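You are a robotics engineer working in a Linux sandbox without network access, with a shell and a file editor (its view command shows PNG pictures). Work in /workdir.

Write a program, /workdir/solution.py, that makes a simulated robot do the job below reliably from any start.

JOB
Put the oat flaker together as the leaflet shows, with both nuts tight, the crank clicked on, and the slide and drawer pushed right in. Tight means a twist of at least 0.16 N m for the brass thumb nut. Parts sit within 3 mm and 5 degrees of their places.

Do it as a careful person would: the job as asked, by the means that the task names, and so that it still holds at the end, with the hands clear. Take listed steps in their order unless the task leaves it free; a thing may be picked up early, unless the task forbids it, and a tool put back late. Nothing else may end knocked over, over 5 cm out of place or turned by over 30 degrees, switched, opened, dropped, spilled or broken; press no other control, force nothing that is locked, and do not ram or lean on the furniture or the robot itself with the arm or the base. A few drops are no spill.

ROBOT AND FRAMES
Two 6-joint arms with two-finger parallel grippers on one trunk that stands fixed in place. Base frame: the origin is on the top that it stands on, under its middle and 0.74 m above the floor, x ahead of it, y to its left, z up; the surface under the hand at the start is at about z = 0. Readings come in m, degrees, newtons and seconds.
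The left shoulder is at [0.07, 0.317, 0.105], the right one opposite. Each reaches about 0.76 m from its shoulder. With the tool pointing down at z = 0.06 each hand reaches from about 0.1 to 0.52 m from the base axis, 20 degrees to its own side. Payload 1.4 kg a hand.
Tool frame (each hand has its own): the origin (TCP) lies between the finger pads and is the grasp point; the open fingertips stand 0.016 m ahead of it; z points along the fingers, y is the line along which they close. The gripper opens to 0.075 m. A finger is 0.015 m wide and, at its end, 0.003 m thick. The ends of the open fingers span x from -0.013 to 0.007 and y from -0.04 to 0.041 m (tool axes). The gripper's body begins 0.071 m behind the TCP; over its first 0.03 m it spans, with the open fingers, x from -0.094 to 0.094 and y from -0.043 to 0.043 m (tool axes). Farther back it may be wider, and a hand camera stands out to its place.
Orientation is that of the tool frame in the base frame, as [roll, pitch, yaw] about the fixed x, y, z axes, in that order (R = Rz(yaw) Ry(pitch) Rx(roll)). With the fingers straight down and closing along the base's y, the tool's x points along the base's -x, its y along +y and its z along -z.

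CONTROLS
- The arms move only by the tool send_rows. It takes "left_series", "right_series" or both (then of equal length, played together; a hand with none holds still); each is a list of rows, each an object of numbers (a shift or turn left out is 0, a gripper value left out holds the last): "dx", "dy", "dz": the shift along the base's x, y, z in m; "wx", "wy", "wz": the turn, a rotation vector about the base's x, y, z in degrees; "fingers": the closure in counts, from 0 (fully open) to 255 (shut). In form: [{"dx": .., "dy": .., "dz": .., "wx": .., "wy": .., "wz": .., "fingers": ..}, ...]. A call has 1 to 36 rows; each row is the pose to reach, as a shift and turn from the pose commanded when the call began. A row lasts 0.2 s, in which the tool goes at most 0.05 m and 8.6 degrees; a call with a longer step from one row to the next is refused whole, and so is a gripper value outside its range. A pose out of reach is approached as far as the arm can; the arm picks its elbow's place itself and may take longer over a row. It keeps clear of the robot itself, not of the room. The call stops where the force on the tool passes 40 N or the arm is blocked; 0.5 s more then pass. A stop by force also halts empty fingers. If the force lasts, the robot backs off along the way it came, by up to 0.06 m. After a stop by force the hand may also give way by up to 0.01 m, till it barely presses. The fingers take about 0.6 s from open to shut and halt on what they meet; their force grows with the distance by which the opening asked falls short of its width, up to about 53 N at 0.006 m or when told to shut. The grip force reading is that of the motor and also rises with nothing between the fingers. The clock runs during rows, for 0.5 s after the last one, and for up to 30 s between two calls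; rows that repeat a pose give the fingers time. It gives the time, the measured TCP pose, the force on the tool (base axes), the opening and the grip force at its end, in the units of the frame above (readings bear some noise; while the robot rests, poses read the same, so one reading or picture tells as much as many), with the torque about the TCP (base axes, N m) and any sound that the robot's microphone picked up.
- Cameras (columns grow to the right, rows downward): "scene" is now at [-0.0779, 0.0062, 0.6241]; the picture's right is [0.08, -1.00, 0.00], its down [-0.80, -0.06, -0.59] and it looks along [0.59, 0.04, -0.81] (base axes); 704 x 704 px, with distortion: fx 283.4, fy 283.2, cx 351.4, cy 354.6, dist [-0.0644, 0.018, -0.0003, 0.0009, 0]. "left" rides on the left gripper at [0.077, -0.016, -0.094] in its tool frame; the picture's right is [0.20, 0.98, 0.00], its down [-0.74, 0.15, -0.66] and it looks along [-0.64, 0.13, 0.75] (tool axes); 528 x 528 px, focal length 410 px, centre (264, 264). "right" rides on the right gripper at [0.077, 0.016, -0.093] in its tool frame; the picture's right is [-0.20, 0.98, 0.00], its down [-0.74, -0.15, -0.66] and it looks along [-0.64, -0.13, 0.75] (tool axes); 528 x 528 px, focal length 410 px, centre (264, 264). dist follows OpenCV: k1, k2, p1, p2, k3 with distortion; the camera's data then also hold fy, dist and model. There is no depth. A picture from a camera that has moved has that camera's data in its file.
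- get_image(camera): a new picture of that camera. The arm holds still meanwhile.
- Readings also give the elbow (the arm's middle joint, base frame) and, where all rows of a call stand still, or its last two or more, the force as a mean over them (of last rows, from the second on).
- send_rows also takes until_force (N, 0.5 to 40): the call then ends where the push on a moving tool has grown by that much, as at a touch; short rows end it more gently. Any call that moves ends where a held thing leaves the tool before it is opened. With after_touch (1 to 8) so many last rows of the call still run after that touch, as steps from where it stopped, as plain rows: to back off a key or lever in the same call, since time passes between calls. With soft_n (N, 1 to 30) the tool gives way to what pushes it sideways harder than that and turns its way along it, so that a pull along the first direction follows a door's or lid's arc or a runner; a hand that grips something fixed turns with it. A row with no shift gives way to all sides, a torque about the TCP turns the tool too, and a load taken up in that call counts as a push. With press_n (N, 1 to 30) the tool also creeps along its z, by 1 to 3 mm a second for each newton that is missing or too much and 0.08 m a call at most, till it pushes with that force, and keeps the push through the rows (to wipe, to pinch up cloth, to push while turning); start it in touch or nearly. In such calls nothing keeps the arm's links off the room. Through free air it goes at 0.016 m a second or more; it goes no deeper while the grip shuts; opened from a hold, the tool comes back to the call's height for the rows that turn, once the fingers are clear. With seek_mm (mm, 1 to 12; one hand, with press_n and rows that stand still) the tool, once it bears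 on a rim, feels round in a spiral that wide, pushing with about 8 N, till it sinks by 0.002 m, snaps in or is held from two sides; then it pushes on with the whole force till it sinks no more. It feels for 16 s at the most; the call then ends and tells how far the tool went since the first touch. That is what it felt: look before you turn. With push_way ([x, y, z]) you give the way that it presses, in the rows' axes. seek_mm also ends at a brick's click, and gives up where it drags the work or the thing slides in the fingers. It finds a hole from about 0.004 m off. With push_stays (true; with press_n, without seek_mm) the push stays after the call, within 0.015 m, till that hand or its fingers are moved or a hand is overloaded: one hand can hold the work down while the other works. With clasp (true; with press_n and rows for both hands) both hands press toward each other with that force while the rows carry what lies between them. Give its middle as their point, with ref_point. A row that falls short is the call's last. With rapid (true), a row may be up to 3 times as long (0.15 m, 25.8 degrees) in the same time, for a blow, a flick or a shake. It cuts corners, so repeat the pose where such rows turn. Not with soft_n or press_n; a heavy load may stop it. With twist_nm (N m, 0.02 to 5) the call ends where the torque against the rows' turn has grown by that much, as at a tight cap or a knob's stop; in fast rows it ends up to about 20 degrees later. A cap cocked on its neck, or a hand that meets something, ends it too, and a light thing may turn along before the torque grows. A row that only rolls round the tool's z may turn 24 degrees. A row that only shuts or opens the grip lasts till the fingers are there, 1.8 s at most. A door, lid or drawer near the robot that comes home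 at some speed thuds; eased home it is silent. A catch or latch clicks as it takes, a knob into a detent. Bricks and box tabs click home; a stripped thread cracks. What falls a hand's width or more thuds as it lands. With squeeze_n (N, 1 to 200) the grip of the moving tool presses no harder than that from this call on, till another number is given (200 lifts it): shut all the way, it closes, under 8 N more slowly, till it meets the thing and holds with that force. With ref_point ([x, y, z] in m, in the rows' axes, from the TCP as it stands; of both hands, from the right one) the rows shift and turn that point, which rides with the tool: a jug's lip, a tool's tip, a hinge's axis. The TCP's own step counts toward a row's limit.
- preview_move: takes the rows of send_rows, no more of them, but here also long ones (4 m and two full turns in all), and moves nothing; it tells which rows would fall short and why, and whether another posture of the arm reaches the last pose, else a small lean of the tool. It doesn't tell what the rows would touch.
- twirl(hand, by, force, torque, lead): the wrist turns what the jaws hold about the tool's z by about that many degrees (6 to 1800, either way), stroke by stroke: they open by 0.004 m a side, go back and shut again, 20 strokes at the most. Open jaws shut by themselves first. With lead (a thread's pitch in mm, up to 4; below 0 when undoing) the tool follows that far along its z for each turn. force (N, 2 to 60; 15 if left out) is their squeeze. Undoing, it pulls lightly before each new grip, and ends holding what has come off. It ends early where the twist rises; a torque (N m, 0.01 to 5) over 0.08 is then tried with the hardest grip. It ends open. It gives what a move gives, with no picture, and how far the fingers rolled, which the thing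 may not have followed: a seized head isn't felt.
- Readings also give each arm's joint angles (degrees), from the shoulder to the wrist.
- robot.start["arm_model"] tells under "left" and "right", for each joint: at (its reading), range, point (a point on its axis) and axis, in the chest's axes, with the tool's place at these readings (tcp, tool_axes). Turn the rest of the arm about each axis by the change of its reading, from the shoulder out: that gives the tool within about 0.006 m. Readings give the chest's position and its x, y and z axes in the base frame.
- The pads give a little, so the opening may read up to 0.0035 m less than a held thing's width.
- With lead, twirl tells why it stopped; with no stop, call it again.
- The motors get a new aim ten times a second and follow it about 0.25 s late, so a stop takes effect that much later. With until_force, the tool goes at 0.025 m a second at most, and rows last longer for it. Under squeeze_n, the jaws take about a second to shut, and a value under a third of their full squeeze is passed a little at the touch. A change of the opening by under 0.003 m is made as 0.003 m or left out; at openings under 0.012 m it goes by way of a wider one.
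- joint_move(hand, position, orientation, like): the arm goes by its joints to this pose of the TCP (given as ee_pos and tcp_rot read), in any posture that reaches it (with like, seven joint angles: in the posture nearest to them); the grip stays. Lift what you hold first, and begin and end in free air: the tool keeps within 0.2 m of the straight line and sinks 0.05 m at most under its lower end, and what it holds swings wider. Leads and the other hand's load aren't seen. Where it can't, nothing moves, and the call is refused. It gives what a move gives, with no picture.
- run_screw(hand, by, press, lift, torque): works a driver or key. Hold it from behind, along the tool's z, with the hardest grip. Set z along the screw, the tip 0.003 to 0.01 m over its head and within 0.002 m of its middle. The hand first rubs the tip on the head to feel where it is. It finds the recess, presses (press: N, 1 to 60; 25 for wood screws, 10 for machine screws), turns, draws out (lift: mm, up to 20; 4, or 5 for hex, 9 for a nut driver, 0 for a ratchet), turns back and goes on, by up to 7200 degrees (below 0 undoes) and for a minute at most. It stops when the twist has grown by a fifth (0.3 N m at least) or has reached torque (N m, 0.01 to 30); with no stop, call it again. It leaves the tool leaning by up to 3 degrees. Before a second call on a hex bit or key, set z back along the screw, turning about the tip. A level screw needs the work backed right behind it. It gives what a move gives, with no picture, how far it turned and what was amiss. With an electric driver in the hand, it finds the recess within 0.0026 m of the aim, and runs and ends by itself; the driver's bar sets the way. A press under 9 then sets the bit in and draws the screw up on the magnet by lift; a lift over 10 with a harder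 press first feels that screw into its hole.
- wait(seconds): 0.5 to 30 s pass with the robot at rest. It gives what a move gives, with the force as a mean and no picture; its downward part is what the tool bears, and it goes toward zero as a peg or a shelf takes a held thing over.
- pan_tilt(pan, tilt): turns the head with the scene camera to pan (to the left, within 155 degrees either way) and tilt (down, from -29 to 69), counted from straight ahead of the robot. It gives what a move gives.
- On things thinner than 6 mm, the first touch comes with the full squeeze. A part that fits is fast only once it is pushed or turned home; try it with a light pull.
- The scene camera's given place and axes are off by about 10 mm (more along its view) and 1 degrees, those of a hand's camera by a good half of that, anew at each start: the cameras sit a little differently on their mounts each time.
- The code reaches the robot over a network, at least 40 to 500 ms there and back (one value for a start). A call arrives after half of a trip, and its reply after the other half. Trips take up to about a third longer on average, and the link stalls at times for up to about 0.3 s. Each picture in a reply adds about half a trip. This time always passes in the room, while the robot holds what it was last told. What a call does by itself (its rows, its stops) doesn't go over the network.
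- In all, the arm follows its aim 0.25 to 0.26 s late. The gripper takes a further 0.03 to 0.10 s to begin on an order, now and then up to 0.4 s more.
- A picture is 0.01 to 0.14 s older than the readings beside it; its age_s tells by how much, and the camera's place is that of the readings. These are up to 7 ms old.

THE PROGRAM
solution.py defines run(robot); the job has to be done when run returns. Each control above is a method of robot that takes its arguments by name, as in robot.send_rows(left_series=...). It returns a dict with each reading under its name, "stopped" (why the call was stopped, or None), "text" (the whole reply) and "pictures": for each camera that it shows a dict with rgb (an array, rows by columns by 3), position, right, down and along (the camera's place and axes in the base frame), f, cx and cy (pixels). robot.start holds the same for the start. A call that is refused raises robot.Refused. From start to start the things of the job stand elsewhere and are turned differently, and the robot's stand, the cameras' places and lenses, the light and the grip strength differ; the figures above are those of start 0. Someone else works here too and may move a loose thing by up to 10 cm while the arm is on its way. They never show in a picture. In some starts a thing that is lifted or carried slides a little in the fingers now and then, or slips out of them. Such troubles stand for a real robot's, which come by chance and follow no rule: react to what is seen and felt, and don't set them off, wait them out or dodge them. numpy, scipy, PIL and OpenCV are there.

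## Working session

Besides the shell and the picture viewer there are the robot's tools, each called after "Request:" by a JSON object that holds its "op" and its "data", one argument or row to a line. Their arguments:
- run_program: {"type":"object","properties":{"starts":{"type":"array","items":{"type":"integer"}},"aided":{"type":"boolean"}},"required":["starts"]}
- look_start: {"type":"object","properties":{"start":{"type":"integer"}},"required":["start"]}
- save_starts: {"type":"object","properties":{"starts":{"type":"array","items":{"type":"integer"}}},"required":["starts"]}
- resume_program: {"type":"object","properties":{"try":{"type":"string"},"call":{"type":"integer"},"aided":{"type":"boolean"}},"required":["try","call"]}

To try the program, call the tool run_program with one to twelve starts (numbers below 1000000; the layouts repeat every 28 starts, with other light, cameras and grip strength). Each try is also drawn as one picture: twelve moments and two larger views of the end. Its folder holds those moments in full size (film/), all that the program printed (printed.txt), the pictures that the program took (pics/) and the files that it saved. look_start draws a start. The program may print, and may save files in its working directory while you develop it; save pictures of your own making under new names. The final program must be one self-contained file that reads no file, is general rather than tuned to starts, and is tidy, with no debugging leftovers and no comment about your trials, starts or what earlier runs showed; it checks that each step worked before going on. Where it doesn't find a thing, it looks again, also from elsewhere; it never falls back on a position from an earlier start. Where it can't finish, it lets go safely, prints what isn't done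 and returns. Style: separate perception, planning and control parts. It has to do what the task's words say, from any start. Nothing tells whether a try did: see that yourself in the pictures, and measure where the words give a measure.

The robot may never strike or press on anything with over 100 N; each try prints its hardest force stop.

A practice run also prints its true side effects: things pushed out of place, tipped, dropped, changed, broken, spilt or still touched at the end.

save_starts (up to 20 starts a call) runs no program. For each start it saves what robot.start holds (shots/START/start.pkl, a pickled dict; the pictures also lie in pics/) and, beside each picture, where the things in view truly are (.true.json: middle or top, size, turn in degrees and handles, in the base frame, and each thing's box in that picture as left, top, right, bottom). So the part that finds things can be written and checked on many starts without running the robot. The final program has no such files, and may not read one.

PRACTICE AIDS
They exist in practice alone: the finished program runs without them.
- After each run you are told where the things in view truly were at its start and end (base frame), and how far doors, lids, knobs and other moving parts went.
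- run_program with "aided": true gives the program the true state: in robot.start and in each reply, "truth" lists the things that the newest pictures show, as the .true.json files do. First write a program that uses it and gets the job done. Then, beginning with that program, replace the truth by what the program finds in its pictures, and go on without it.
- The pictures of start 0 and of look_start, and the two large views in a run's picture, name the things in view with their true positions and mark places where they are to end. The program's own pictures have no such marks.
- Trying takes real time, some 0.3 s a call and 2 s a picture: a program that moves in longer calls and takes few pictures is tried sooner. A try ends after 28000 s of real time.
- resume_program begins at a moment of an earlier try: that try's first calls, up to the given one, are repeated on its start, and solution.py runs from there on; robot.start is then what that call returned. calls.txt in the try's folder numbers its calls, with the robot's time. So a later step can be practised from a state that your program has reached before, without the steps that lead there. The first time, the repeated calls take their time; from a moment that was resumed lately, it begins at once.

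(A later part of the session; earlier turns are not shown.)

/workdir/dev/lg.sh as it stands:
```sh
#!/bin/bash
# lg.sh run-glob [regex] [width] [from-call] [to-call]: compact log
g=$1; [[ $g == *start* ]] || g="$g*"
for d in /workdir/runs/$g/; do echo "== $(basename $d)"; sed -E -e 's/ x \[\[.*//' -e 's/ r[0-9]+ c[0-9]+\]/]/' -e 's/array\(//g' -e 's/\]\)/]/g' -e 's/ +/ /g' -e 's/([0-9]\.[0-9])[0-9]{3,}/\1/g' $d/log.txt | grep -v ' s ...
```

Request:
{"op": "run_program", "data": {
  "starts": [84,85,86,87,88,89,90,91,92,93,94,95],
  "aided": true
}}

```text
start 84: the program ran to its end; ended at 625 s after 285 calls; force stops 0; side effects: none; picture: runs/060_start84/film.png
truly, at the start (base frame, m): bronze bush middle [0.239, 0.005, 0.011], turned -32.0 degrees; bronze bush middle [0.336, 0.433, 0.011], turned -167.0 degrees; bronze bush middle [0.25, 0.19, 0.011], turned -81.0 degrees; bronze bush middle [0.273, 0.601, 0.011], turned -26.0 degrees; long roller middle [0.386, 0.261, 0.024], turned -168.0 degrees; short roller middle [0.446, 0.28, 0.024], turned 12.0 degrees; clear guard middle [0.22, 0.431, 0.035], turned -99.0 degrees; bearing clamp middle [0.472, 0.466, 0.012], turned -42.0 degrees; clear guard middle [0.267, 0.423, 0.035], turned -99.0 degrees; bearing clamp middle [0.296, 0.317, 0.012], turned 73.0 degrees; oat hopper middle [0.539, 0.021, 0.056], turned -166.0 degrees; feed slide middle [0.234, -0.181, 0.009], turned 147.0 degrees; hopper lid middle [0.536, -0.271, 0.02], turned -86.0 degrees; flake drawer middle [0.227, -0.362, 0.029], turned 21.0 degrees; brass thumb nut middle [0.119, -0.019, 0.008], turned 84.0 degrees; brass thumb nut middle [0.139, -0.115, 0.008], turned 13.0 degrees
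truly, at the end (base frame, m): bronze bush middle [0.366, 0.101, 0.119], turned 90.0 degrees; bronze bush middle [0.366, -0.001, 0.119], turned 90.0 degrees; bronze bush middle [0.302, 0.027, 0.034], turned 47.0 degrees; bronze bush middle [0.328, 0.144, 0.013], turned 109.0 degrees; long roller middle [0.386, 0.261, 0.024], turned -168.0 degrees; short roller middle [0.446, 0.28, 0.024], turned 12.0 degrees; clear guard middle [0.22, 0.431, 0.035], turned -99.0 degrees; bearing clamp middle [0.472, 0.466, 0.012], turned -42.0 degrees; clear guard middle [0.267, 0.423, 0.035], turned -99.0 degrees; bearing clamp middle [0.296, 0.317, 0.012], turned 73.0 degrees; oat hopper middle [0.539, 0.021, 0.056], turned -166.0 degrees; feed slide middle [0.234, -0.181, 0.009], turned 147.0 degrees; hopper lid middle [0.536, -0.271, 0.02], turned -86.0 degrees; flake drawer middle [0.227, -0.362, 0.029], turned 21.0 degrees; brass thumb nut middle [0.119, -0.019, 0.008], turned 84.0 degrees; brass thumb nut middle [0.139, -0.115, 0.008], turned 13.0 degrees
Gave up: no hand can take the bush.
Not done: front left bush, front right bush, short roller, long roller, back guard, front guard, left clamp, right clamp, left nut, right nut, crank, hopper, slide, drawer, lid.

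start 85: the program ran to its end; ended at 436 s after 308 calls; force stops 0; side effects: none; picture: runs/060_start85/film.png
truly, at the start (base frame, m): bronze bush middle [0.482, -0.019, 0.011], turned -1.0 degrees; bronze bush middle [0.478, 0.14, 0.011], turned -65.0 degrees; bronze bush middle [0.494, 0.08, 0.011], turned 53.0 degrees; bronze bush middle [0.23, 0.149, 0.011], turned 110.0 degrees; long roller middle [0.443, 0.306, 0.024], turned 172.0 degrees; short roller middle [0.506, 0.304, 0.024], turned -8.0 degrees; clear guard middle [0.272, 0.337, 0.035], turned -120.0 degrees; bearing clamp middle [0.295, 0.553, 0.012], turned 78.0 degrees; clear guard middle [0.313, 0.312, 0.035], turned -120.0 degrees; oat hopper middle [0.602, -0.169, 0.056], turned -155.0 degrees; feed slide middle [0.305, -0.265, 0.009], turned 64.0 degrees; hopper lid middle [0.469, -0.355, 0.02], turned 15.0 degrees; flake drawer middle [0.291, -0.402, 0.029], turned -6.0 degrees; brass thumb nut middle [0.198, 0.009, 0.008], turned 67.0 degrees; brass thumb nut middle [0.157, -0.102, 0.008], turned -155.0 degrees; flaker crank middle [0.43, -0.092, 0.01], turned -8.0 degrees
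truly, at the end (base frame, m): bronze bush middle [0.335, 0.101, 0.119], turned 90.0 degrees; bronze bush middle [0.334, -0.001, 0.119], turned -90.0 degrees; bronze bush middle [0.366, -0.001, 0.119], turned 90.0 degrees; bronze bush middle [0.366, 0.101, 0.119], turned 90.0 degrees; long roller middle [0.64, -0.086, 0.015], turned 123.0 degrees; short roller middle [0.366, 0.051, 0.119], turned 0.0 degrees; clear guard middle [0.272, 0.337, 0.035], turned -120.0 degrees; bearing clamp middle [0.295, 0.553, 0.012], turned 78.0 degrees; clear guard middle [0.313, 0.312, 0.035], turned -120.0 degrees; bearing clamp middle [0.369, 0.574, 0.012], turned 157.0 degrees; oat hopper middle [0.602, -0.17, 0.056], turned -154.0 degrees; feed slide middle [0.305, -0.265, 0.009], turned 64.0 degrees; hopper lid middle [0.469, -0.355, 0.02], turned 15.0 degrees; flake drawer middle [0.291, -0.402, 0.029], turned -6.0 degrees; brass thumb nut middle [0.198, 0.009, 0.008], turned 67.0 degrees; brass thumb nut middle [0.157, -0.102, 0.008], turned -155.0 degrees
Gave up: no hand can take the long roller.
Not done: long roller, back guard, front guard, left clamp, right clamp, left nut, right nut, crank, hopper, slide, drawer, lid.

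start 86: the program ran to its end; ended at 4712 s after 2081 calls; force stops 0; side effects: none; picture: runs/060_start86/film.png
truly, at the start (base frame, m): bronze bush middle [0.253, 0.35, 0.011], turned 179.0 degrees; bronze bush middle [0.375, 0.101, 0.011], turned 162.0 degrees; bronze bush middle [0.543, -0.052, 0.011], turned 138.0 degrees; bronze bush middle [0.332, 0.191, 0.011], turned -159.0 degrees; long roller middle [0.447, 0.164, 0.024], turned -175.0 degrees; short roller middle [0.509, 0.175, 0.024], turned 5.0 degrees; clear guard middle [0.144, 0.173, 0.035], turned -67.0 degrees; bearing clamp middle [0.472, 0.325, 0.012], turned -74.0 degrees; clear guard middle [0.189, 0.191, 0.035], turned -67.0 degrees; bearing clamp middle [0.398, 0.438, 0.012], turned 29.0 degrees; oat hopper middle [0.548, -0.17, 0.056], turned 90.0 degrees; feed slide middle [0.223, -0.275, 0.009], turned 95.0 degrees; hopper lid middle [0.524, -0.327, 0.02], turned -76.0 degrees; flake drawer middle [0.387, -0.501, 0.029], turned 70.0 degrees; brass thumb nut middle [0.212, -0.052, 0.008], turned -133.0 degrees; brass thumb nut middle [0.232, -0.185, 0.008], turned 75.0 degrees
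truly, at the end (base frame, m): bronze bush middle [0.335, -0.101, 0.119], turned -90.0 degrees; bronze bush middle [0.366, 0.001, 0.119], turned -90.0 degrees; bronze bush middle [0.365, -0.101, 0.119], turned 90.0 degrees; bronze bush middle [0.335, 0.001, 0.119], turned -90.0 degrees; long roller middle [0.335, -0.056, 0.118], turned -180.0 degrees; short roller middle [0.365, -0.05, 0.118], turned 0.0 degrees; clear guard middle [0.312, -0.05, 0.108], turned -90.0 degrees; bearing clamp middle [0.35, 0.001, 0.136], turned -90.0 degrees; clear guard middle [0.388, -0.05, 0.108], turned -90.0 degrees; bearing clamp middle [0.509, 0.205, 0.015], turned -171.0 degrees; oat hopper middle [0.549, -0.171, 0.056], turned 89.0 degrees; feed slide middle [0.223, -0.275, 0.009], turned 95.0 degrees; hopper lid middle [0.524, -0.327, 0.02], turned -76.0 degrees; flake drawer middle [0.387, -0.501, 0.029], turned 70.0 degrees; brass thumb nut middle [0.212, -0.052, 0.008], turned -133.0 degrees; brass thumb nut middle [0.232, -0.185, 0.008], turned 75.0 degrees
Gave up: no clamp is to be found.
Not done: right clamp, left nut, right nut, crank, hopper, slide, drawer, lid.

start 87: the program ran to its end; ended at 2184 s after 1214 calls; force stops 0; side effects: flaker slide was dropped, not set down; flaker bush1 was dropped, not set down; flaker drawer was dropped, not set down; flaker lid was dropped, not set down; flaker nut1 was dropped, not set down; picture: runs/060_start87/film.png
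truly, at the start (base frame, m): bronze bush middle [0.231, 0.101, 0.011], turned 2.0 degrees; bronze bush middle [0.238, 0.043, 0.011], turned 104.0 degrees; bronze bush middle [0.496, 0.362, 0.011], turned -56.0 degrees; bronze bush middle [0.27, 0.147, 0.011], turned -83.0 degrees; long roller middle [0.429, 0.231, 0.024], turned 160.0 degrees; short roller middle [0.49, 0.216, 0.024], turned -20.0 degrees; clear guard middle [0.249, 0.31, 0.035], turned -68.0 degrees; bearing clamp middle [0.289, 0.431, 0.012], turned -130.0 degrees; clear guard middle [0.293, 0.328, 0.035], turned -68.0 degrees; bearing clamp middle [0.248, 0.22, 0.012], turned 113.0 degrees; oat hopper middle [0.507, -0.072, 0.056], turned -128.0 degrees; feed slide middle [0.276, -0.275, 0.009], turned 111.0 degrees; hopper lid middle [0.505, -0.328, 0.02], turned -69.0 degrees; flake drawer middle [0.285, -0.456, 0.029], turned 150.0 degrees; brass thumb nut middle [0.18, -0.137, 0.008], turned -107.0 degrees; brass thumb nut middle [0.102, -0.177, 0.008], turned -73.0 degrees
truly, at the end (base frame, m): bronze bush middle [0.365, 0.051, 0.119], turned 90.0 degrees; long roller middle [0.335, -0.006, 0.118], turned 1.0 degrees; short roller middle [0.365, 0.0, 0.118], turned 0.0 degrees; bearing clamp middle [0.35, -0.051, 0.136], turned -91.0 degrees; clear guard middle [0.312, 0.0, 0.108], turned -90.0 degrees; bearing clamp middle [0.35, 0.051, 0.136], turned 91.0 degrees; oat hopper middle [0.351, 0.001, 0.188], turned -90.0 degrees; feed slide middle [0.339, 0.001, 0.167], turned -90.0 degrees; hopper lid middle [0.35, 0.0, 0.257], turned 0.0 degrees; flake drawer middle [0.33, 0.001, 0.047], turned -90.0 degrees; brass thumb nut middle [0.35, 0.051, 0.156], turned -54.0 degrees;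 brass thumb nut middle [0.35, -0.051, 0.156], turned -11.0 degrees; flaker crank middle [0.335, -0.115, 0.081], turned 178.0 degrees; follower middle [0.275, -0.975, 0.02], turned -90.0 degrees
The flaker is put together.

start 88: the program ran to its end; ended at 644 s after 351 calls; force stops 0; side effects: none; picture: runs/060_start88/film.png
truly, at the start (base frame, m): bronze bush middle [0.165, -0.062, 0.011], turned 7.0 degrees; bronze bush middle [0.406, 0.225, 0.011], turned -166.0 degrees; bronze bush middle [0.258, 0.507, 0.011], turned 101.0 degrees; bronze bush middle [0.282, 0.255, 0.011], turned -60.0 degrees; long roller middle [0.38, 0.374, 0.024], turned 165.0 degrees; short roller middle [0.442, 0.363, 0.024], turned -15.0 degrees; clear guard middle [0.215, 0.378, 0.035], turned -70.0 degrees; bearing clamp middle [0.368, 0.537, 0.012], turned -116.0 degrees; clear guard middle [0.26, 0.395, 0.035], turned -70.0 degrees; bearing clamp middle [0.449, 0.638, 0.012], turned -30.0 degrees; oat hopper middle [0.594, 0.029, 0.056], turned 141.0 degrees; feed slide middle [0.268, -0.197, 0.009], turned -59.0 degrees; hopper lid middle [0.482, -0.396, 0.02], turned 178.0 degrees; flake drawer middle [0.246, -0.364, 0.029], turned 143.0 degrees; brass thumb nut middle [0.308, -0.024, 0.008], turned 177.0 degrees; brass thumb nut middle [0.248, -0.046, 0.008], turned -76.0 degrees
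truly, at the end (base frame, m): bronze bush middle [0.334, 0.151, 0.119], turned 90.0 degrees; bronze bush middle [0.366, 0.151, 0.119], turned -89.0 degrees; bronze bush middle [0.334, 0.049, 0.119], turned 90.0 degrees; bronze bush middle [0.365, 0.049, 0.119], turned 90.0 degrees; long roller middle [0.38, 0.374, 0.024], turned 165.0 degrees; short roller middle [0.374, 0.105, 0.14], turned 44.0 degrees; clear guard middle [0.215, 0.378, 0.035], turned -70.0 degrees; bearing clamp middle [0.368, 0.537, 0.012], turned -116.0 degrees; clear guard middle [0.26, 0.395, 0.035], turned -70.0 degrees; bearing clamp middle [0.449, 0.638, 0.012], turned -30.0 degrees; oat hopper middle [0.594, 0.029, 0.056], turned 141.0 degrees; feed slide middle [0.293, -0.146, 0.009], turned -58.0 degrees; hopper lid middle [0.482, -0.396, 0.02], turned 178.0 degrees; flake drawer middle [0.246, -0.364, 0.029], turned 143.0 degrees; brass thumb nut middle [0.308, -0.024, 0.008], turned 177.0 degrees; brass thumb nut middle [0.248, -0.046, 0.008], turned -76.0 degrees
Gave up: the short roller is not where it lay.
Not done: short roller, long roller, back guard, front guard, left clamp, right clamp, left nut, right nut, crank, hopper, slide, drawer, lid.

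start 89: the program ran to its end; ended at 667 s after 262 calls; force stops 0; side effects: flaker bush3 on the floor; picture: runs/060_start89/film.png
truly, at the start (base frame, m): bronze bush middle [0.141, 0.125, 0.011], turned 119.0 degrees; bronze bush middle [0.196, 0.124, 0.011], turned -42.0 degrees; bronze bush middle [0.46, 0.024, 0.011], turned -19.0 degrees; bronze bush middle [0.52, 0.269, 0.011], turned 163.0 degrees; long roller middle [0.379, 0.205, 0.024], turned 170.0 degrees; short roller middle [0.441, 0.2, 0.024], turned -10.0 degrees; clear guard middle [0.254, 0.311, 0.035], turned -116.0 degrees; bearing clamp middle [0.522, 0.086, 0.012], turned -7.0 degrees; clear guard middle [0.297, 0.29, 0.035], turned -116.0 degrees; bearing clamp middle [0.486, 0.455, 0.012], turned -92.0 degrees; oat hopper middle [0.609, -0.131, 0.056], turned 101.0 degrees; feed slide middle [0.39, -0.192, 0.009], turned -82.0 degrees; hopper lid middle [0.534, -0.346, 0.02], turned -87.0 degrees; flake drawer middle [0.367, -0.449, 0.029], turned 60.0 degrees; brass thumb nut middle [0.247, -0.266, 0.008], turned -16.0 degrees; brass thumb nut middle [0.14, -0.185, 0.008], turned -161.0 degrees
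truly, at the end (base frame, m): bronze bush middle [0.366, -0.051, 0.119], turned 90.0 degrees; bronze bush middle [0.366, 0.051, 0.119], turned 90.0 degrees; bronze bush middle [0.389, 0.092, 0.011], turned -156.0 degrees; long roller middle [0.377, 0.206, 0.024], turned -10.0 degrees; short roller middle [0.441, 0.2, 0.024], turned -10.0 degrees; clear guard middle [0.254, 0.311, 0.035], turned -116.0 degrees; bearing clamp middle [0.522, 0.086, 0.012], turned -7.0 degrees; clear guard middle [0.297, 0.29, 0.035], turned -116.0 degrees; bearing clamp middle [0.486, 0.455, 0.012], turned -92.0 degrees; oat hopper middle [0.609, -0.131, 0.056], turned 101.0 degrees; feed slide middle [0.39, -0.192, 0.009], turned -82.0 degrees; hopper lid middle [0.534, -0.346, 0.02], turned -87.0 degrees; flake drawer middle [0.367, -0.449, 0.029], turned 60.0 degrees; brass thumb nut middle [0.247, -0.266, 0.008], turned -16.0 degrees; brass thumb nut middle [0.14, -0.185, 0.008], turned -161.0 degrees; flaker crank middle [0.265, -0.176, 0.01], turned -14.0 degrees
Gave up: no hand can take the bush.
Not done: front left bush, front right bush, short roller, long roller, back guard, front guard, left clamp, right clamp, left nut, right nut, crank, hopper, slide, drawer, lid.

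start 90: the program ran to its end; ended at 2165 s after 1130 calls; force stops 0; side effects: none; picture: runs/060_start90/film.png
truly, at the start (base frame, m): bronze bush middle [0.233, 0.066, 0.011], turned 162.0 degrees; bronze bush middle [0.414, 0.45, 0.011], turned -173.0 degrees; bronze bush middle [0.122, 0.205, 0.011], turned -66.0 degrees; bronze bush middle [0.235, 0.236, 0.011], turned -50.0 degrees; long roller middle [0.433, 0.16, 0.024], turned -165.0 degrees; short roller middle [0.492, 0.182, 0.024], turned 15.0 degrees; clear guard middle [0.277, 0.367, 0.035], turned -114.0 degrees; clear guard middle [0.321, 0.348, 0.035], turned -114.0 degrees; bearing clamp middle [0.472, 0.496, 0.012], turned -176.0 degrees; oat hopper middle [0.522, -0.16, 0.056], turned -5.0 degrees; feed slide middle [0.231, -0.265, 0.009], turned 75.0 degrees; hopper lid middle [0.428, -0.457, 0.02], turned -90.0 degrees; flake drawer middle [0.225, -0.445, 0.029], turned 15.0 degrees; brass thumb nut middle [0.121, -0.002, 0.008], turned -150.0 degrees; brass thumb nut middle [0.164, -0.18, 0.008], turned -147.0 degrees; flaker crank middle [0.296, -0.152, 0.01], turned -6.0 degrees
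truly, at the end (base frame, m): long roller middle [0.334, -0.007, 0.118], turned 0.0 degrees; short roller middle [0.366, 0.0, 0.118], turned 0.0 degrees; clear guard middle [0.312, 0.0, 0.108], turned 90.0 degrees; bearing clamp middle [0.349, -0.051, 0.136], turned -90.0 degrees; bearing clamp middle [0.35, 0.051, 0.136], turned 90.0 degrees; oat hopper middle [0.351, -0.001, 0.188], turned -90.0 degrees; feed slide middle [0.34, -0.001, 0.167], turned -90.0 degrees; hopper lid middle [0.351, -0.001, 0.257], turned 0.0 degrees; flake drawer middle [0.33, 0.0, 0.047], turned -90.0 degrees; brass thumb nut middle [0.35, 0.051, 0.156], turned -145.0 degrees; brass thumb nut middle [0.35, -0.051, 0.156], turned -139.0 degrees; flaker crank middle [0.335, -0.116, 0.081], turned 1.0 degrees; slotted block middle [0.295, 0.359, 0.009], turned -114.0 degrees; follower middle [0.275, -0.975, 0.02], turned -90.0 degrees
The flaker is put together.

start 91: the program ran to its end; ended at 3048 s after 2005 calls; force stops 1, the hardest at 40 N; side effects: flaker bush1 is still touched; picture: runs/060_start91/film.png
truly, at the start (base frame, m): bronze bush middle [0.098, 0.179, 0.011], turned 100.0 degrees; bronze bush middle [0.566, -0.071, 0.011], turned 136.0 degrees; bronze bush middle [0.476, -0.144, 0.011], turned -36.0 degrees; bronze bush middle [0.179, 0.03, 0.011], turned -70.0 degrees; long roller middle [0.406, 0.099, 0.024], turned 155.0 degrees; short roller middle [0.465, 0.079, 0.024], turned -25.0 degrees; clear guard middle [0.28, 0.26, 0.035], turned -66.0 degrees; bearing clamp middle [0.446, 0.295, 0.012], turned -116.0 degrees; clear guard middle [0.324, 0.28, 0.035], turned -66.0 degrees; bearing clamp middle [0.188, 0.142, 0.012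], turned -34.0 degrees; oat hopper middle [0.573, -0.315, 0.056], turned -139.0 degrees; feed slide middle [0.3, -0.378, 0.009], turned -65.0 degrees; hopper lid middle [0.464, -0.536, 0.02], turned -58.0 degrees; flake drawer middle [0.193, -0.555, 0.029], turned 34.0 degrees; brass thumb nut middle [0.246, -0.184, 0.008], turned -26.0 degrees; brass thumb nut middle [0.277, -0.256, 0.008], turned 108.0 degrees
truly, at the end (base frame, m): bronze bush middle [0.062, 0.185, 0.011], turned 91.0 degrees; bronze bush middle [0.366, -0.049, 0.119], turned 90.0 degrees; bronze bush middle [0.335, -0.049, 0.119], turned -90.0 degrees; bronze bush middle [0.366, -0.151, 0.119], turned -90.0 degrees; long roller middle [0.406, 0.099, 0.024], turned 155.0 degrees; short roller middle [0.465, 0.079, 0.024], turned -25.0 degrees; clear guard middle [0.28, 0.26, 0.035], turned -66.0 degrees; bearing clamp middle [0.446, 0.295, 0.012], turned -116.0 degrees; clear guard middle [0.324, 0.28, 0.035], turned -66.0 degrees; bearing clamp middle [0.188, 0.142, 0.012], turned -34.0 degrees; oat hopper middle [0.573, -0.315, 0.056], turned -139.0 degrees; feed slide middle [0.3, -0.378, 0.009], turned -65.0 degrees; hopper lid middle [0.464, -0.536, 0.02], turned -58.0 degrees; flake drawer middle [0.193, -0.555, 0.029], turned 34.0 degrees; slotted block middle [0.302, 0.27, 0.009], turned -66.0 degrees; roller rest middle [0.437, 0.092, 0.012], turned -115.0 degrees
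Gave up: an arm was stopped: right hand out of reach, approached as far as the arm can.
Not done: front right bush, short roller, long roller, back guard, front guard, left clamp, right clamp, left nut, right nut, crank, hopper, slide, drawer, lid.
Could not stand clear: an arm was stopped: right hand out of reach, approached as far as the arm can.

start 92: the program ran to its end; ended at 1859 s after 1068 calls; force stops 0; side effects: none; picture: runs/060_start92/film.png
truly, at the start (base frame, m): bronze bush middle [0.437, 0.125, 0.011], turned -43.0 degrees; bronze bush middle [0.449, 0.473, 0.011], turned 40.0 degrees; bronze bush middle [0.451, -0.136, 0.011], turned -96.0 degrees; bronze bush middle [0.384, 0.405, 0.011], turned 69.0 degrees; long roller middle [0.393, 0.259, 0.024], turned 160.0 degrees; short roller middle [0.453, 0.244, 0.024], turned -20.0 degrees; clear guard middle [0.236, 0.263, 0.035], turned -60.0 degrees; bearing clamp middle [0.293, 0.396, 0.012], turned -78.0 degrees; clear guard middle [0.277, 0.288, 0.035], turned -60.0 degrees; oat hopper middle [0.589, -0.246, 0.056], turned -78.0 degrees; feed slide middle [0.38, -0.26, 0.009], turned -100.0 degrees; hopper lid middle [0.472, -0.437, 0.02], turned -170.0 degrees; flake drawer middle [0.294, -0.432, 0.029], turned -138.0 degrees; brass thumb nut middle [0.243, -0.241, 0.008], turned -57.0 degrees; brass thumb nut middle [0.188, -0.235, 0.008], turned -80.0 degrees; flaker crank middle [0.306, -0.165, 0.01], turned 6.0 degrees
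truly, at the end (base frame, m): bronze bush middle [0.334, -0.051, 0.119], turned 90.0 degrees; long roller middle [0.334, -0.006, 0.118], turned 0.0 degrees; short roller middle [0.365, 0.0, 0.118], turned 0.0 degrees; bearing clamp middle [0.35, 0.051, 0.136], turned -90.0 degrees; clear guard middle [0.312, 0.0, 0.108], turned -90.0 degrees; bearing clamp middle [0.349, -0.051, 0.136], turned 90.0 degrees; oat hopper middle [0.35, 0.001, 0.188], turned -90.0 degrees; feed slide middle [0.339, 0.002, 0.167], turned -90.0 degrees; hopper lid middle [0.349, 0.002, 0.257], turned 180.0 degrees; flake drawer middle [0.33, -0.001, 0.047], turned -90.0 degrees; brass thumb nut middle [0.35, 0.051, 0.156], turned -27.0 degrees; brass thumb nut middle [0.35, -0.051, 0.156], turned 7.0 degrees; flaker crank middle [0.333, -0.116, 0.081], turned 168.0 degrees; follower middle [0.275, -0.975, 0.02], turned -90.0 degrees
The flaker is put together.

start 93: the program ran to its end; ended at 2868 s after 1324 calls; force stops 0; side effects: none; picture: runs/060_start93/film.png
truly, at the start (base frame, m): bronze bush middle [0.431, -0.014, 0.011], turned 15.0 degrees; bronze bush middle [0.305, 0.279, 0.011], turned -137.0 degrees; bronze bush middle [0.151, 0.254, 0.011], turned -170.0 degrees; long roller middle [0.403, 0.285, 0.024], turned -160.0 degrees; short roller middle [0.46, 0.312, 0.024], turned 20.0 degrees; clear guard middle [0.253, 0.402, 0.035], turned -111.0 degrees; bearing clamp middle [0.448, 0.46, 0.012], turned 14.0 degrees; clear guard middle [0.298, 0.385, 0.035], turned -111.0 degrees; bearing clamp middle [0.14, 0.491, 0.012], turned -150.0 degrees; oat hopper middle [0.597, 0.061, 0.056], turned 45.0 degrees; feed slide middle [0.284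, -0.229, 0.009], turned 54.0 degrees; hopper lid middle [0.508, -0.235, 0.02], turned 66.0 degrees; flake drawer middle [0.309, -0.385, 0.029], turned 5.0 degrees; brass thumb nut middle [0.188, 0.101, 0.008], turned -28.0 degrees; brass thumb nut middle [0.192, 0.002, 0.008], turned 96.0 degrees; flaker crank middle [0.283, -0.03, 0.01], turned -25.0 degrees
truly, at the end (base frame, m): bronze bush middle [0.335, 0.049, 0.119], turned -90.0 degrees; bronze bush middle [0.366, 0.049, 0.119], turned 90.0 degrees; bronze bush middle [0.366, 0.151, 0.119], turned -90.0 degrees; bronze bush middle [0.335, 0.151, 0.119], turned -90.0 degrees; long roller middle [0.618, 0.248, 0.018], turned -54.0 degrees; short roller middle [0.366, 0.101, 0.118], turned 0.0 degrees; clear guard middle [0.253, 0.402, 0.035], turned -111.0 degrees; bearing clamp middle [0.448, 0.46, 0.012], turned 14.0 degrees; clear guard middle [0.298, 0.385, 0.035], turned -111.0 degrees; oat hopper middle [0.669, 0.028, 0.056], turned 27.0 degrees; feed slide middle [0.284, -0.229, 0.009], turned 54.0 degrees; hopper lid middle [0.508, -0.235, 0.02], turned 66.0 degrees; flake drawer middle [0.309, -0.385, 0.029], turned 5.0 degrees; brass thumb nut middle [0.188, 0.101, 0.008], turned -28.0 degrees; brass thumb nut middle [0.192, 0.002, 0.008], turned 96.0 degrees; flaker crank middle [0.283, -0.03, 0.01], turned -25.0 degrees
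Gave up: no long roller is to be found.
Not done: long roller, back guard, front guard, left clamp, right clamp, left nut, right nut, crank, hopper, slide, drawer, lid.

start 94: the program ran to its end; ended at 699 s after 417 calls; force stops 0; side effects: none; picture: runs/060_start94/film.png
truly, at the start (base frame, m): bronze bush middle [0.413, 0.337, 0.011], turned -59.0 degrees; bronze bush middle [0.228, 0.097, 0.011], turned 179.0 degrees; bronze bush middle [0.478, -0.035, 0.011], turned -59.0 degrees; bronze bush middle [0.197, 0.0, 0.011], turned 48.0 degrees; long roller middle [0.454, 0.15, 0.024], turned -174.0 degrees; short roller middle [0.516, 0.162, 0.024], turned 6.0 degrees; clear guard middle [0.33, 0.237, 0.035], turned -79.0 degrees; clear guard middle [0.377, 0.247, 0.035], turned -79.0 degrees; bearing clamp middle [0.498, 0.338, 0.012], turned 158.0 degrees; oat hopper middle [0.492, -0.168, 0.056], turned 150.0 degrees; feed slide middle [0.211, -0.377, 0.009], turned -71.0 degrees; hopper lid middle [0.466, -0.366, 0.02], turned -93.0 degrees; flake drawer middle [0.256, -0.542, 0.029], turned -48.0 degrees; brass thumb nut middle [0.092, -0.085, 0.008], turned -55.0 degrees; brass thumb nut middle [0.282, -0.11, 0.008], turned 71.0 degrees; flaker crank middle [0.33, -0.2, 0.01], turned -2.0 degrees
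truly, at the end (base frame, m): bronze bush middle [0.335, -0.051, 0.119], turned 90.0 degrees; bronze bush middle [0.365, -0.051, 0.119], turned 90.0 degrees; bronze bush middle [0.365, 0.051, 0.119], turned -90.0 degrees; bronze bush middle [0.334, 0.051, 0.119], turned 90.0 degrees; long roller middle [0.453, 0.15, 0.024], turned -174.0 degrees; short roller middle [0.582, 0.077, 0.015], turned -87.0 degrees; clear guard middle [0.324, 0.246, 0.035], turned -57.0 degrees; bearing clamp middle [0.152, 0.38, 0.012], turned -161.0 degrees; clear guard middle [0.365, 0.27, 0.035], turned -57.0 degrees; bearing clamp middle [0.498, 0.338, 0.012], turned 158.0 degrees; oat hopper middle [0.306, 0.502, 0.056], turned -157.0 degrees; feed slide middle [0.211, -0.377, 0.009], turned -71.0 degrees; hopper lid middle [0.466, -0.366, 0.02], turned -93.0 degrees; flake drawer middle [0.256, -0.542, 0.029], turned -48.0 degrees; brass thumb nut middle [0.092, -0.085, 0.008], turned -55.0 degrees; brass thumb nut middle [0.282, -0.11, 0.008], turned 71.0 degrees
Gave up: no hand can take the short roller.
Not done: short roller, long roller, back guard, front guard, left clamp, right clamp, left nut, right nut, crank, hopper, slide, drawer, lid.

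start 95: the program ran to its end; ended at 1814 s after 1238 calls; force stops 0; side effects: none; picture: runs/060_start95/film.png
truly, at the start (base frame, m): bronze bush middle [0.309, 0.017, 0.011], turned -19.0 degrees; bronze bush middle [0.221, 0.162, 0.011], turned -131.0 degrees; bronze bush middle [0.311, 0.292, 0.011], turned 97.0 degrees; bronze bush middle [0.189, -0.083, 0.011], turned 166.0 degrees; long roller middle [0.445, 0.142, 0.024], turned 177.0 degrees; short roller middle [0.508, 0.144, 0.024], turned -3.0 degrees; clear guard middle [0.328, 0.192, 0.035], turned -107.0 degrees; bearing clamp middle [0.487, 0.301, 0.012], turned 40.0 degrees; clear guard middle [0.374, 0.179, 0.035], turned -107.0 degrees; bearing clamp middle [0.085, 0.141, 0.012], turned 100.0 degrees; oat hopper middle [0.612, -0.171, 0.056], turned 150.0 degrees; feed slide middle [0.403, -0.39, 0.009], turned -144.0 degrees; hopper lid middle [0.59, -0.439, 0.02], turned -69.0 degrees; flake drawer middle [0.193, -0.479, 0.029], turned 145.0 degrees; brass thumb nut middle [0.205, -0.232, 0.008], turned -34.0 degrees; brass thumb nut middle [0.235, -0.179, 0.008], turned -16.0 degrees
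truly, at the end (base frame, m): bronze bush middle [0.365, -0.049, 0.119], turned -90.0 degrees; bronze bush middle [0.335, -0.049, 0.119], turned -90.0 degrees; bronze bush middle [0.335, -0.151, 0.119], turned 90.0 degrees; bronze bush middle [0.365, -0.151, 0.119], turned -90.0 degrees; long roller middle [0.335, -0.105, 0.118], turned 0.0 degrees; short roller middle [0.365, -0.101, 0.118], turned 0.0 degrees; clear guard middle [0.312, -0.1, 0.108], turned -90.0 degrees; bearing clamp middle [0.35, -0.152, 0.143], turned -106.0 degrees; clear guard middle [0.388, -0.1, 0.108], turned -90.0 degrees; bearing clamp middle [0.349, -0.049, 0.136], turned -89.0 degrees; oat hopper middle [0.612, -0.171, 0.056], turned 150.0 degrees; feed slide middle [0.403, -0.39, 0.009], turned -144.0 degrees; hopper lid middle [0.59, -0.439, 0.02], turned -69.0 degrees; flake drawer middle [0.193, -0.479, 0.029], turned 145.0 degrees; brass thumb nut middle [0.35, -0.151, 0.16], turned 28.0 degrees; brass thumb nut middle [0.35, -0.049, 0.156], turned -28.0 degrees
Gave up: the nut binds before it is down.
Not done: right nut, crank, hopper, slide, drawer, lid.
```

```bash
cd /workdir; cp -r src snap/s15; N=26 dev/lg.sh 060 'DROP|LIES|BUG|left the tool|leant|GAVE' 135 | sed -e 's/call send_rows {} stopped: //' | cut -c1-125
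```

```text
== 060_start84
[120 169s] DROP bush 9 11 [354.97 5.26 161.02]
[245 389s] DROP bush 11 16 [303.4 136.23 165.49]
[258 408s] LIES bush [314.85 148.55 10.55] tilt 0 true ([328., 144., 13.], 8)
[283 601s] GAVE UP Traceback (most recent call last):
== 060_start85
[240 362s] DROP long roller 12 16 [370.82 55.32 226.94]
[253 384s] LIES long roller [641.23 -73.26 14.99] tilt 0 true ([640., -86., 15.], 90)
[306 431s] GAVE UP Traceback (most recent call last):
== 060_start86
[74 152s] stopped in row 3 (left hand): the held thing left the tool; the commanded pose is now the measured
[74 152s] TROUBLE back left bush an arm was stopped: stopped in row 3 (left hand): the held thing left the tool; the commande
[83 173s] LIES bush [365.73 74.05 10.85] tilt 90 true ([368., 76., 11.], 90)
[101 209s] LIES bush [274.78 504.96 10.54] tilt 180 true ([277., 508., 11.], 180)
[119 238s] LIES bush [359.76 301.05 10.84] tilt 90 true ([359., 303., 11.], 90)
[162 319s] call send_rows {'squeeze_n': 200} stopped: stopped in row 1 (left hand): the held thing left the tool; the command
[162 319s] DROP bush 13 22 [529.53 -47.28 33.02]
[175 348s] LIES bush [533.8 -52.37 10.54] tilt 0 true ([537., -50., 11.], 0)
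[439 822s] stopped in row 3 (right hand): the held thing left the tool; the commanded pose is now the measur
[439 822s] TROUBLE front right bush an arm was stopped: stopped in row 3 (right hand): the held thing left the tool; the comm
[450 846s] LIES bush [133.97 14.93 10.55] tilt 0 true ([137., 15., 11.], 0)
[521 968s] DROP long roller 12 15 [348.09 -61.12 198.28]
[533 994s] LIES long roller [520.33 -58.47 15. ] tilt 0 true ([522., -58., 15.], 90)
[632 1181s] DROP clamp 7 12 [402.81 45.15 237.62]
[648 1210s] LIES clamp [517.86 149.24 12. ] tilt 90 true ([518., 150., 15.], 94)
[657 1230s] stopped in row 5 (left hand): the held thing left the tool; the commanded pose is now the measur
[657 1230s] TROUBLE left clamp an arm was stopped: stopped in row 5 (left hand): the held thing left the tool; the commanded 
[666 1249s] LIES clamp [515.43 301.6 12.25] tilt 180 true ([517., 303., 12.], 180)
[682 1276s] LIES clamp [257.77 504.38 12. ] tilt 90 true ([258., 506., 12.], 90)
[724 1353s] DROP clamp 12 17 [387.58 -34.67 216.22]
[2078 4702s] GAVE UP Traceback (most recent call last):
== 060_start87
[105 189s] DROP bush 11 18 [351.54 -22.63 205.85]
[145 262s] LIES bush [118.86 54.92 10.85] tilt 90 true ([117., 60., 11.], 90)
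[155 283s] DROP bush 10 24 [320.46 281.58 99.71]
[168 304s] LIES bush [313.76 180.39 10.55] tilt 180 true ([310., 182., 11.], 180)
[186 332s] LIES bush [177.96 498.32 10.85] tilt 90 true ([182., 505., 11.], 90)
[325 553s] DROP long roller 6 15 [491.02 82.04 195.43]
[338 578s] LIES long roller [542.66 82.63 15. ] tilt 0 true ([540., 82., 15.], 90)
[513 846s] DROP nut 4 9 [316.12 -54.17 209.19]
[525 868s] LIES nut [ 341.85 -208.97 11.9 ] tilt 90 true ([ 339., -207., 11.], 90)
[824 1478s] DROP crank 21 30 [230.85 -55.25 75.68]
[837 1502s] LIES crank [189.14 -82.48 10. ] tilt 180 true None
[857 1549s] LIES crank [188.14 490. 10. ] tilt 180 true None
[962 1732s] DROP slide 14 43 [ 316.57 -157.83 254.28]
[974 1757s] LIES slide [213.43 6.41 3.02] tilt 170 true ([211., 9., 3.], 170)
[995 1798s] LIES slide [ 291.16 -273.24 8.6 ] tilt 0 true ([ 288., -272., 9.], 0)
[1052 1894s] DROP drawer 16 31 [203.17 -10.42 320.9 ]
[1065 1918s] LIES drawer [ 269. -137.85 43.2 ] tilt 90 true ([ 268., -136., 43.], 90)
[1165 2110s] DROP lid 6 14 [ 482.61 -116.56 304.24]
[1178 2133s] LIES lid [ 525.79 -176.19 19.35] tilt 0 true ([ 522., -174., 20.], 0)
== 060_start88
[106 182s] DROP bush 7 13 [359.2 98.65 199.2 ]
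[130 231s] LIES bush [421.64 179.95 10.54] tilt 0 true ([439., 180., 11.], 0)
[238 404s] DROP short roller 21 25 [356.72 109.28 178.93]
[251 427s] LIES short roller [433.28 97.28 14.99] tilt 0 true ([374., 105., 140.], 85)
[291 512s] LIES short roller [415.32 103.84 14.99] tilt 0 true ([374., 105., 140.], 85)
[316 565s] LIES short roller [457.63 109.7 15. ] tilt 0 true ([374., 105., 140.], 85)
[340 612s] LIES short roller [412.83 105.42 15. ] tilt 0 true ([374., 105., 140.], 85)
[349 636s] GAVE UP Traceback (most recent call last):
== 060_start89
[77 155s] DROP bush 20 23 [357.79 57.16 155.68]
[221 460s] DROP bush 10 13 [331.19 52.69 170.61]
[235 486s] LIES bush [383.12 95.3 10.54] tilt 180 true ([389., 92., 11.], 180)
[260 643s] GAVE UP Traceback (most recent call last):
== 060_start90
[111 214s] DROP bush 3 12 [330.71 133.74 200.77]
[123 239s] LIES bush [286.41 203.36 10.55] tilt 0 true ([290., 206., 11.], 0)
[283 454s] LIES bush [142.73 256. 10.55] tilt 0 true ([151., 259., 11.], 0)
[337 545s] DROP bush 6 18 [469.76 149.45 164.57]
[353 574s] LIES bush [520.59 251.42 10.55] tilt 0 true ([524., 254., 11.], 0)
[820 1601s] DROP crank 9 18 [194.34 -84.23 93.91]
[833 1625s] LIES crank [ 277.09 -135.05 10. ] tilt 180 true None
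[1016 1949s] DROP drawer 7 22 [ 250.82 -431.95 89.3 ]
[1029 1970s] LIES drawer [ 223.37 -445.06 28.25] tilt 0 true ([ 232., -444., 29.], 0)
== 060_start91
[77 127s] DROP bush 6 14 [406.05 -74.69 165.28]
[91 152s] LIES bush [ 433.73 -151.83 10.55] tilt 180 true ([ 444., -152., 11.], 180)
[127 207s] LIES bush [ 283.89 -500.09 10.85] tilt 90 true ([ 301., -496., 11.], 90)
[584 760s] LIES bush [ 90.88 182.56 10.54] tilt 0 true ([ 94., 178., 11.], 0)
[998 1138s] DROP bush 5 28 [ 394.49 -367.94 118.2 ]
[1219 1445s] LIES bush [ 57.42 183.04 10.55] tilt 0 true ([ 65., 179., 11.], 0)
[1539 2131s] LIES bush [ 398.39 -450.66 10.85] tilt 90 true ([ 416., -444., 11.], 90)
[1678 2337s] LIES bush [ 56.08 186.91 10.55] tilt 0 true ([ 62., 184., 11.], 0)
[2001 3046s] GAVE UP Traceback (most recent call last):
== 060_start92
[77 129s] DROP bush 15 22 [174.45 52.02 84.04]
[87 147s] LIES bush [237.98 -86.82 10.55] tilt 0 true ([246., -86., 11.], 0)
[206 314s] DROP short roller 9 24 [424.89 105.62 178.78]
[220 336s] LIES short roller [444.23 117.36 15. ] tilt 0 true ([452., 117., 15.], 90)
[369 531s] stopped in row 3 (left hand): the held thing left the tool; the commanded pose is now the measure
[369 531s] TROUBLE right clamp an arm was stopped: stopped in row 3 (left hand): the held thing left the tool; the commanded 
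[380 545s] LIES clamp [269.72 517.59 12.25] tilt 0 true ([278., 516., 12.], 0)
[415 594s] DROP nut 1 11 [ 288.21 -187.48 125.7 ]
[429 614s] LIES nut [ 230.83 -244.87 8. ] tilt 0 true ([ 242., -244., 8.], 0)
[539 871s] DROP nut 7 11 [327.64 -86.08 178.78]
[552 891s] LIES nut [ 276.7 -128.25 8. ] tilt 0 true ([ 287., -127., 8.], 0)
[762 1293s] DROP hopper 8 11 [373.85 -1.58 253.41]
[775 1315s] LIES hopper [466.06 110.19 48.52] tilt 76 true ([473., 110., 48.], 76)
[797 1353s] LIES hopper [361.47 433.17 56.1 ] tilt 0 true ([370., 434., 56.], 0)
[840 1409s] DROP slide 6 28 [334.16 -80.25 295.21]
[853 1429s] LIES slide [ 440.24 -267.24 8.6 ] tilt 0 true ([ 448., -265., 9.], 0)
[911 1518s] DROP drawer 13 27 [330.98 -48.56 357.82]
[924 1540s] LIES drawer [ 371.38 -146.09 43.2 ] tilt 90 true ([ 380., -146., 43.], 90)
[940 1600s] LIES drawer [ 382.26 -148.64 43.2 ] tilt 90 true ([ 390., -148., 43.], 90)
[952 1647s] LIES drawer [ 413. -126.15 43.2 ] tilt 90 true ([ 422., -125., 43.], 90)
[963 1684s] LIES drawer [ 372.07 -171.46 43.2 ] tilt 90 true ([ 380., -171., 43.], 90)
== 060_start93
[243 381s] DROP short roller 5 34 [476.2 238.09 153.07]
[259 405s] LIES short roller [452.26 311.24 15. ] tilt 0 true ([447., 310., 19.], 82)
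[304 469s] DROP long roller 14 17 [350.46 91.44 204.47]
[1322 2859s] GAVE UP Traceback (most recent call last):
== 060_start94
[154 277s] DROP bush 14 28 [300.38 -16.56 164.78]
[194 346s] LIES bush [204.01 -12.5 15.4 ] tilt 90 true ([185., -14., 16.], 90)
[259 452s] DROP bush 4 20 [458.15 112.21 146.19]
[275 479s] LIES bush [420.29 209.2 15.39] tilt 90 true ([404., 209., 16.], 90)
[287 504s] LIES bush [422.35 258.95 15.4 ] tilt 90 true ([404., 261., 16.], 90)
[298 523s] LIES bush [387.35 331.02 15.39] tilt 90 true ([369., 331., 16.], 90)
[335 575s] LIES bush [157.1 22.97 10.55] tilt 0 true ([140., 26., 11.], 0)
[376 647s] DROP short roller 7 9 [388.08 -6.7 175.83]
[390 672s] LIES short roller [597.18 76.04 15. ] tilt 0 true ([582., 77., 15.], 90)
[415 692s] GAVE UP Traceback (most recent call last):
== 060_start95
[125 204s] DROP bush 13 14 [ 365.33 -151.56 159.75]
[141 230s] LIES bush [501.08 -80.14 10.84] tilt 90 true ([497., -81., 11.], 90)
[211 347s] DROP bush 8 24 [285.36 40.66 156.32]
[223 367s] LIES bush [292.79 205.43 10.84] tilt 90 true ([284., 205., 11.], 90)
[235 389s] LIES bush [286.97 142.47 10.84] tilt 90 true ([281., 141., 11.], 90)
[354 556s] DROP short roller 3 10 [492.7 7.78 231.89]
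[367 576s] LIES short roller [472.63 55.7 15. ] tilt 0 true ([465., 49., 20.], 100)
[496 762s] DROP clamp 19 29 [306.85 2.74 191.99]
[508 782s] LIES clamp [531.37 123.93 12. ] tilt 90 true ([526., 123., 12.], 90)
[563 869s] DROP clamp 14 16 [158.05 -78.47 45.15]
[576 893s] LIES clamp [73.36 75.1 12. ] tilt 90 true ([70., 72., 12.], 90)
[591 916s] LIES clamp [100.84 45.37 12. ] tilt 90 true ([96., 43., 12.], 90)
[1236 1808s] GAVE UP Traceback (most recent call last):
```

```bash
cd /workdir; N=70 dev/lg.sh 060_start95 '.' 150 591 720 | grep -v ' stroke '
```

```text
== 060_start95
[591 916s] trials clamp [(2, np.float64(0.62), 327, 3), (2, np.float64(0.62), 327, 2), (2, np.float64(0.56), 329, 2), (2, np.float64(0.52), 349, 15), 
[591 916s] fit locate clamp clamp 0.62/326
[591 916s] LIES clamp [100.84 45.37 12. ] tilt 90 true ([96., 43., 12.], 90)
[591 916s] moves clamp [100.84 45.37 12. ] [('right', 162, [-0., -0., -1.], [159.56, -84.73]), ('right', 166, [ 0.29, 0.71, -0.64], [159.38, 18.5 ])]
[597 932s] fit before grasp clamp 0.64/346
[599 936s] closed 61.1 62.0 [-1.22 -0.54 -0.09 0.17 0.21 -0.02] [ 0.9 -0.2 1.8]
[601 937s] fit sight clamp 0.65/316
[610 944s] fit locate clamp clamp 0.73/322
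[610 944s] moves clamp [161.92 -73.1 12. ] [('right', 171, [ 0. , 0.77, -0.64], [ 353.22, -150.07])]
[613 946s] fit before grasp clamp 0.81/282
[615 950s] closed 61.1 62.0 [-1.61 -0.58 0.46 0.03 -0.32 -0.23] [-1.1 0.5 2.9]
[617 951s] fit sight clamp 0.88/216
[621 958s] fit sight clamp 0.82/216 frame 0.67/382
[623 960s] fit sight clamp 0.82/216 frame 0.64/372
[623 960s] hover [-0.38 0.48 -0.35 -0.35 -0.21 0.12] [0. 0. 0.]
[624 963s] entered 0 short 0.8 [ 0.76 -0.82 0.78 -0.12 0.09 -0.08] [ 0. -0.6 0. ]
[625 964s] sunk 1.5 short -0.3 [ 0.66 -0.49 -0.25 0.27 0.18 -0.35] [ 0. -1.1 2.2]
[629 967s] fit inspect clamp 0.74/253 frame 0.61/445
[629 967s] error clamp [ 0.96 0.14 0.21 -0.99 0.71 -0.27]
[629 967s] CHECKPOINT right clamp
[634 972s] fit locate nut nut 0.69/139
[634 972s] moves nut [ 237.84 -177.66 8. ] [('right', 216, [ 0.24, 0.24, -0.94], [353.68, -47.46])]
[638 977s] fit before grasp nut 0.75/138
[640 980s] closed 22.8 23.8 [-3.9 8.81 0.73 -2.58 -0.9 -1.97] [-1.7 -3.2 4.7]
[642 981s] fit sight nut 0.80/85
[645 984s] fit sight nut 0.77/86 frame 0.57/81
[647 986s] fit sight nut 0.78/86 frame 0.59/86
[647 986s] hover [ 0.47 -0.16 -0.64 -0.25 0.19 -0.17] [0. 0. 0.]
[648 989s] pulled 0 [-0.13 -0.47 1.39 -0.53 0.67 -0.38] [-2.6 -1.8 -3.3]
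[652 992s] fit inspect nut 0.74/138 frame 0.54/58
[652 992s] error nut [-1.52 -1.04 9.36 -0.94 1.85 -0.08]
[652 992s] strokes right 15 -0.9
[657 995s] fit align frame 0.54/64
[691 1087s] tighten 0.08 0.1
[692 1088s] tighten 0.07 0.1
[693 1088s] tighten 0.08 0.11
[694 1089s] tighten 0.04 0.04
[695 1090s] tighten 0.11 0.07
[696 1091s] tighten 0.10 0.1
[697 1091s] tighten 0.10 0.09
[698 1092s] tighten 0.11 0.07
[699 1093s] tighten 0.05 0.05
[700 1094s] tighten 0.02 0.07
[701 1094s] tighten 0.09 0.02
[702 1095s] tighten 0.06 0.13
[703 1096s] tighten 0.07 0.09
[704 1097s] tighten 0.08 0.06
[705 1098s] tighten 0.11 0.09
[706 1098s] tighten 0.13 0.07
```

```bash
cd /workdir; N=70 dev/lg.sh 060_start91 'TROUBLE|shove|moves|no path|CHECK|stopped|retrace' 170 200 2100
```

```text
== 060_start91
[213 340s] CHECKPOINT back right bush
[219 350s] moves bush [ 91.23 183.62 10.54] [('right', 68, [ 0.17, -0. , -0.98], [323.15, -52.07])]
[224 355s] moves bush [ 91.23 183.62 10.54] [('left', 83, [ 0.34, -0.01, -0.94], [323.15, -52.07])]
[227 355s] moves bush [ 91.23 183.62 10.54] [('left', 66, [ 0.34, -0.01, -0.94], [323.15, -52.07])]
[230 355s] moves bush [ 91.23 183.62 10.54] [('left', 63, [ 0.5 , -0.01, -0.87], [323.15, -52.07])]
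[233 355s] moves bush [ 91.23 183.62 10.54] [('left', 72, [ 0., 0., -1.], [240., 60.]), ('right', 68, [ 0.17, -0. , -0.98], [323.15, -52.07])]
[236 355s] moves bush [ 91.23 183.62 10.54] [('left', 82, [-0.13, -0.32, -0.94], [240., 60.]), ('right', 68, [ 0.17, -0. , -0.98], [323.15, -52.07])]
[239 355s] moves bush [ 91.23 183.62 10.54] [('left', 73, [ 0., 0., -1.], [160., -20.]), ('right', 68, [ 0.17, -0. , -0.98], [323.15, -52.07])]
[242 355s] moves bush [ 91.23 183.62 10.54] [('left', 186, [-0.35, -0.35, -0.87], [240., 60.]), ('right', 77, [ 0.17, -0. , -0.98], [323.15, -52.07])]
[245 370s] call send_rows {} stopped: None | left hand out of reach, approached as far as the arm can: row 25 (row 25: the arm would meet the robot's body; short by 0.003
[245 370s] TROUBLE front left bush an arm was stopped: left hand out of reach, approached as far as the arm can
[250 375s] moves bush [ 91.4 181.9 10.55] [('right', 174, [ 0.19, 0.46, -0.87], [160., -20.]), ('right', 77, [ 0.17, -0. , -0.98], [323.15, -52.07])]
[275 381s] no path left 0.04
[280 381s] no path left 0.04
[291 381s] no path left 0.04
[299 381s] no path left 0.04
[301 381s] no path left 0.04
[342 381s] no path left 0.04
[344 381s] no path left 0.04
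[346 381s] no path left 0.04
[465 381s] no path left 0.04
[470 381s] no path left 0.04
[472 381s] no path left 0.04
[474 381s] no path left 0.04
[488 381s] no path left 0.04
[575 749s] shove bush [ 91.4 181.9 10.55] [-23.1 9.57 0. ] right [-0.61 0.35 -0.71]
[578 752s] call send_rows {} stopped: None | right hand out of reach, approached as far as the arm can: row 5 (row 5: the arm would meet the robot's body; short by 0.008 
[579 754s] TROUBLE front left bush an arm was stopped: right hand out of reach, approached as far as the arm can
[588 775s] no path left 0.04
[593 775s] no path left 0.04
[595 775s] no path left 0.04
[612 775s] no path left 0.04
[617 775s] no path left 0.04
[628 775s] no path left 0.04
[636 775s] no path left 0.04
[638 775s] no path left 0.04
[652 775s] no path left 0.04
[678 775s] no path left 0.04
[680 775s] no path left 0.04
[682 775s] no path left 0.04
[819 775s] no path left 0.04
[821 775s] no path left 0.04
[835 775s] no path left 0.04
[985 775s] TROUBLE front left bush no hand can take the bush
[988 1123s] moves bush [ 282.4 -502.26 10.85] [('right', 48, [ 0.87, -0.01, -0.5 ], [323.15, -52.07])]
[1000 1140s] TROUBLE front left bush let fall
[1010 1157s] moves bush [ 86.48 182.05 10.54] [('right', 77, [ 0.17, -0. , -0.98], [323.15, -52.07])]
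[1015 1162s] moves bush [ 86.48 182.05 10.54] [('left', 87, [ 0.5 , -0.01, -0.87], [323.15, -52.07])]
[1018 1162s] moves bush [ 86.48 182.05 10.54] [('left', 66, [ 0.34, -0.01, -0.94], [323.15, -52.07])]
[1021 1162s] moves bush [ 86.48 182.05 10.54] [('left', 86, [ 0.5 , -0.01, -0.87], [323.15, -52.07])]
[1024 1162s] moves bush [ 86.48 182.05 10.54] [('left', 73, [ 0., 0., -1.], [160., -20.]), ('right', 68, [ 0.17, -0. , -0.98], [323.15, -52.07])]
[1027 1162s] moves bush [ 86.48 182.05 10.54] [('left', 67, [ 0.13, 0.32, -0.94], [240., 60.]), ('right', 68, [ 0.17, -0. , -0.98], [323.15, -52.07])]
[1030 1162s] moves bush [ 86.48 182.05 10.54] [('left', 72, [ 0., 0., -1.], [240., 60.]), ('right', 68, [ 0.17, -0. , -0.98], [323.15, -52.07])]
[1033 1162s] moves bush [ 86.48 182.05 10.54] [('left', 175, [ 0.5 , -0. , -0.87], [240., 60.]), ('right', 68, [ 0.17, -0. , -0.98], [323.15, -52.07])]
[1036 1180s] call send_rows {} stopped: None | left hand out of reach, approached as far as the arm can: row 26 (row 26: the arm would meet the robot's body; short by 0.0
[1036 1180s] TROUBLE front left bush an arm was stopped: left hand out of reach, approached as far as the arm can
[1041 1185s] moves bush [ 88.01 180.51 10.54] [('right', 174, [ 0.19, 0.46, -0.87], [160., -20.]), ('right', 77, [ 0.17, -0. , -0.98], [323.15, -52.07])]
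[1048 1190s] no path left 0.04
[1053 1190s] no path left 0.04
[1055 1190s] no path left 0.04
[1057 1190s] no path left 0.04
[1062 1190s] no path left 0.04
[1064 1190s] no path left 0.04
[1078 1190s] no path left 0.04
[1080 1190s] no path left 0.04
[1082 1190s] no path left 0.04
[1093 1190s] no path left 0.04
[1095 1190s] no path left 0.04
[1210 1433s] shove bush [ 88.01 180.51 10.54] [-40. 0. 0.] left [-0.71 -0. -0.71]
[1219 1445s] moves bush [ 57.42 183.04 10.55] [('right', 76, [-0.07, -0.16, -0.98], [160., -20.]), ('right', 68, [ 0.17, -0. , -0.98], [323.15, -52.07])]
```

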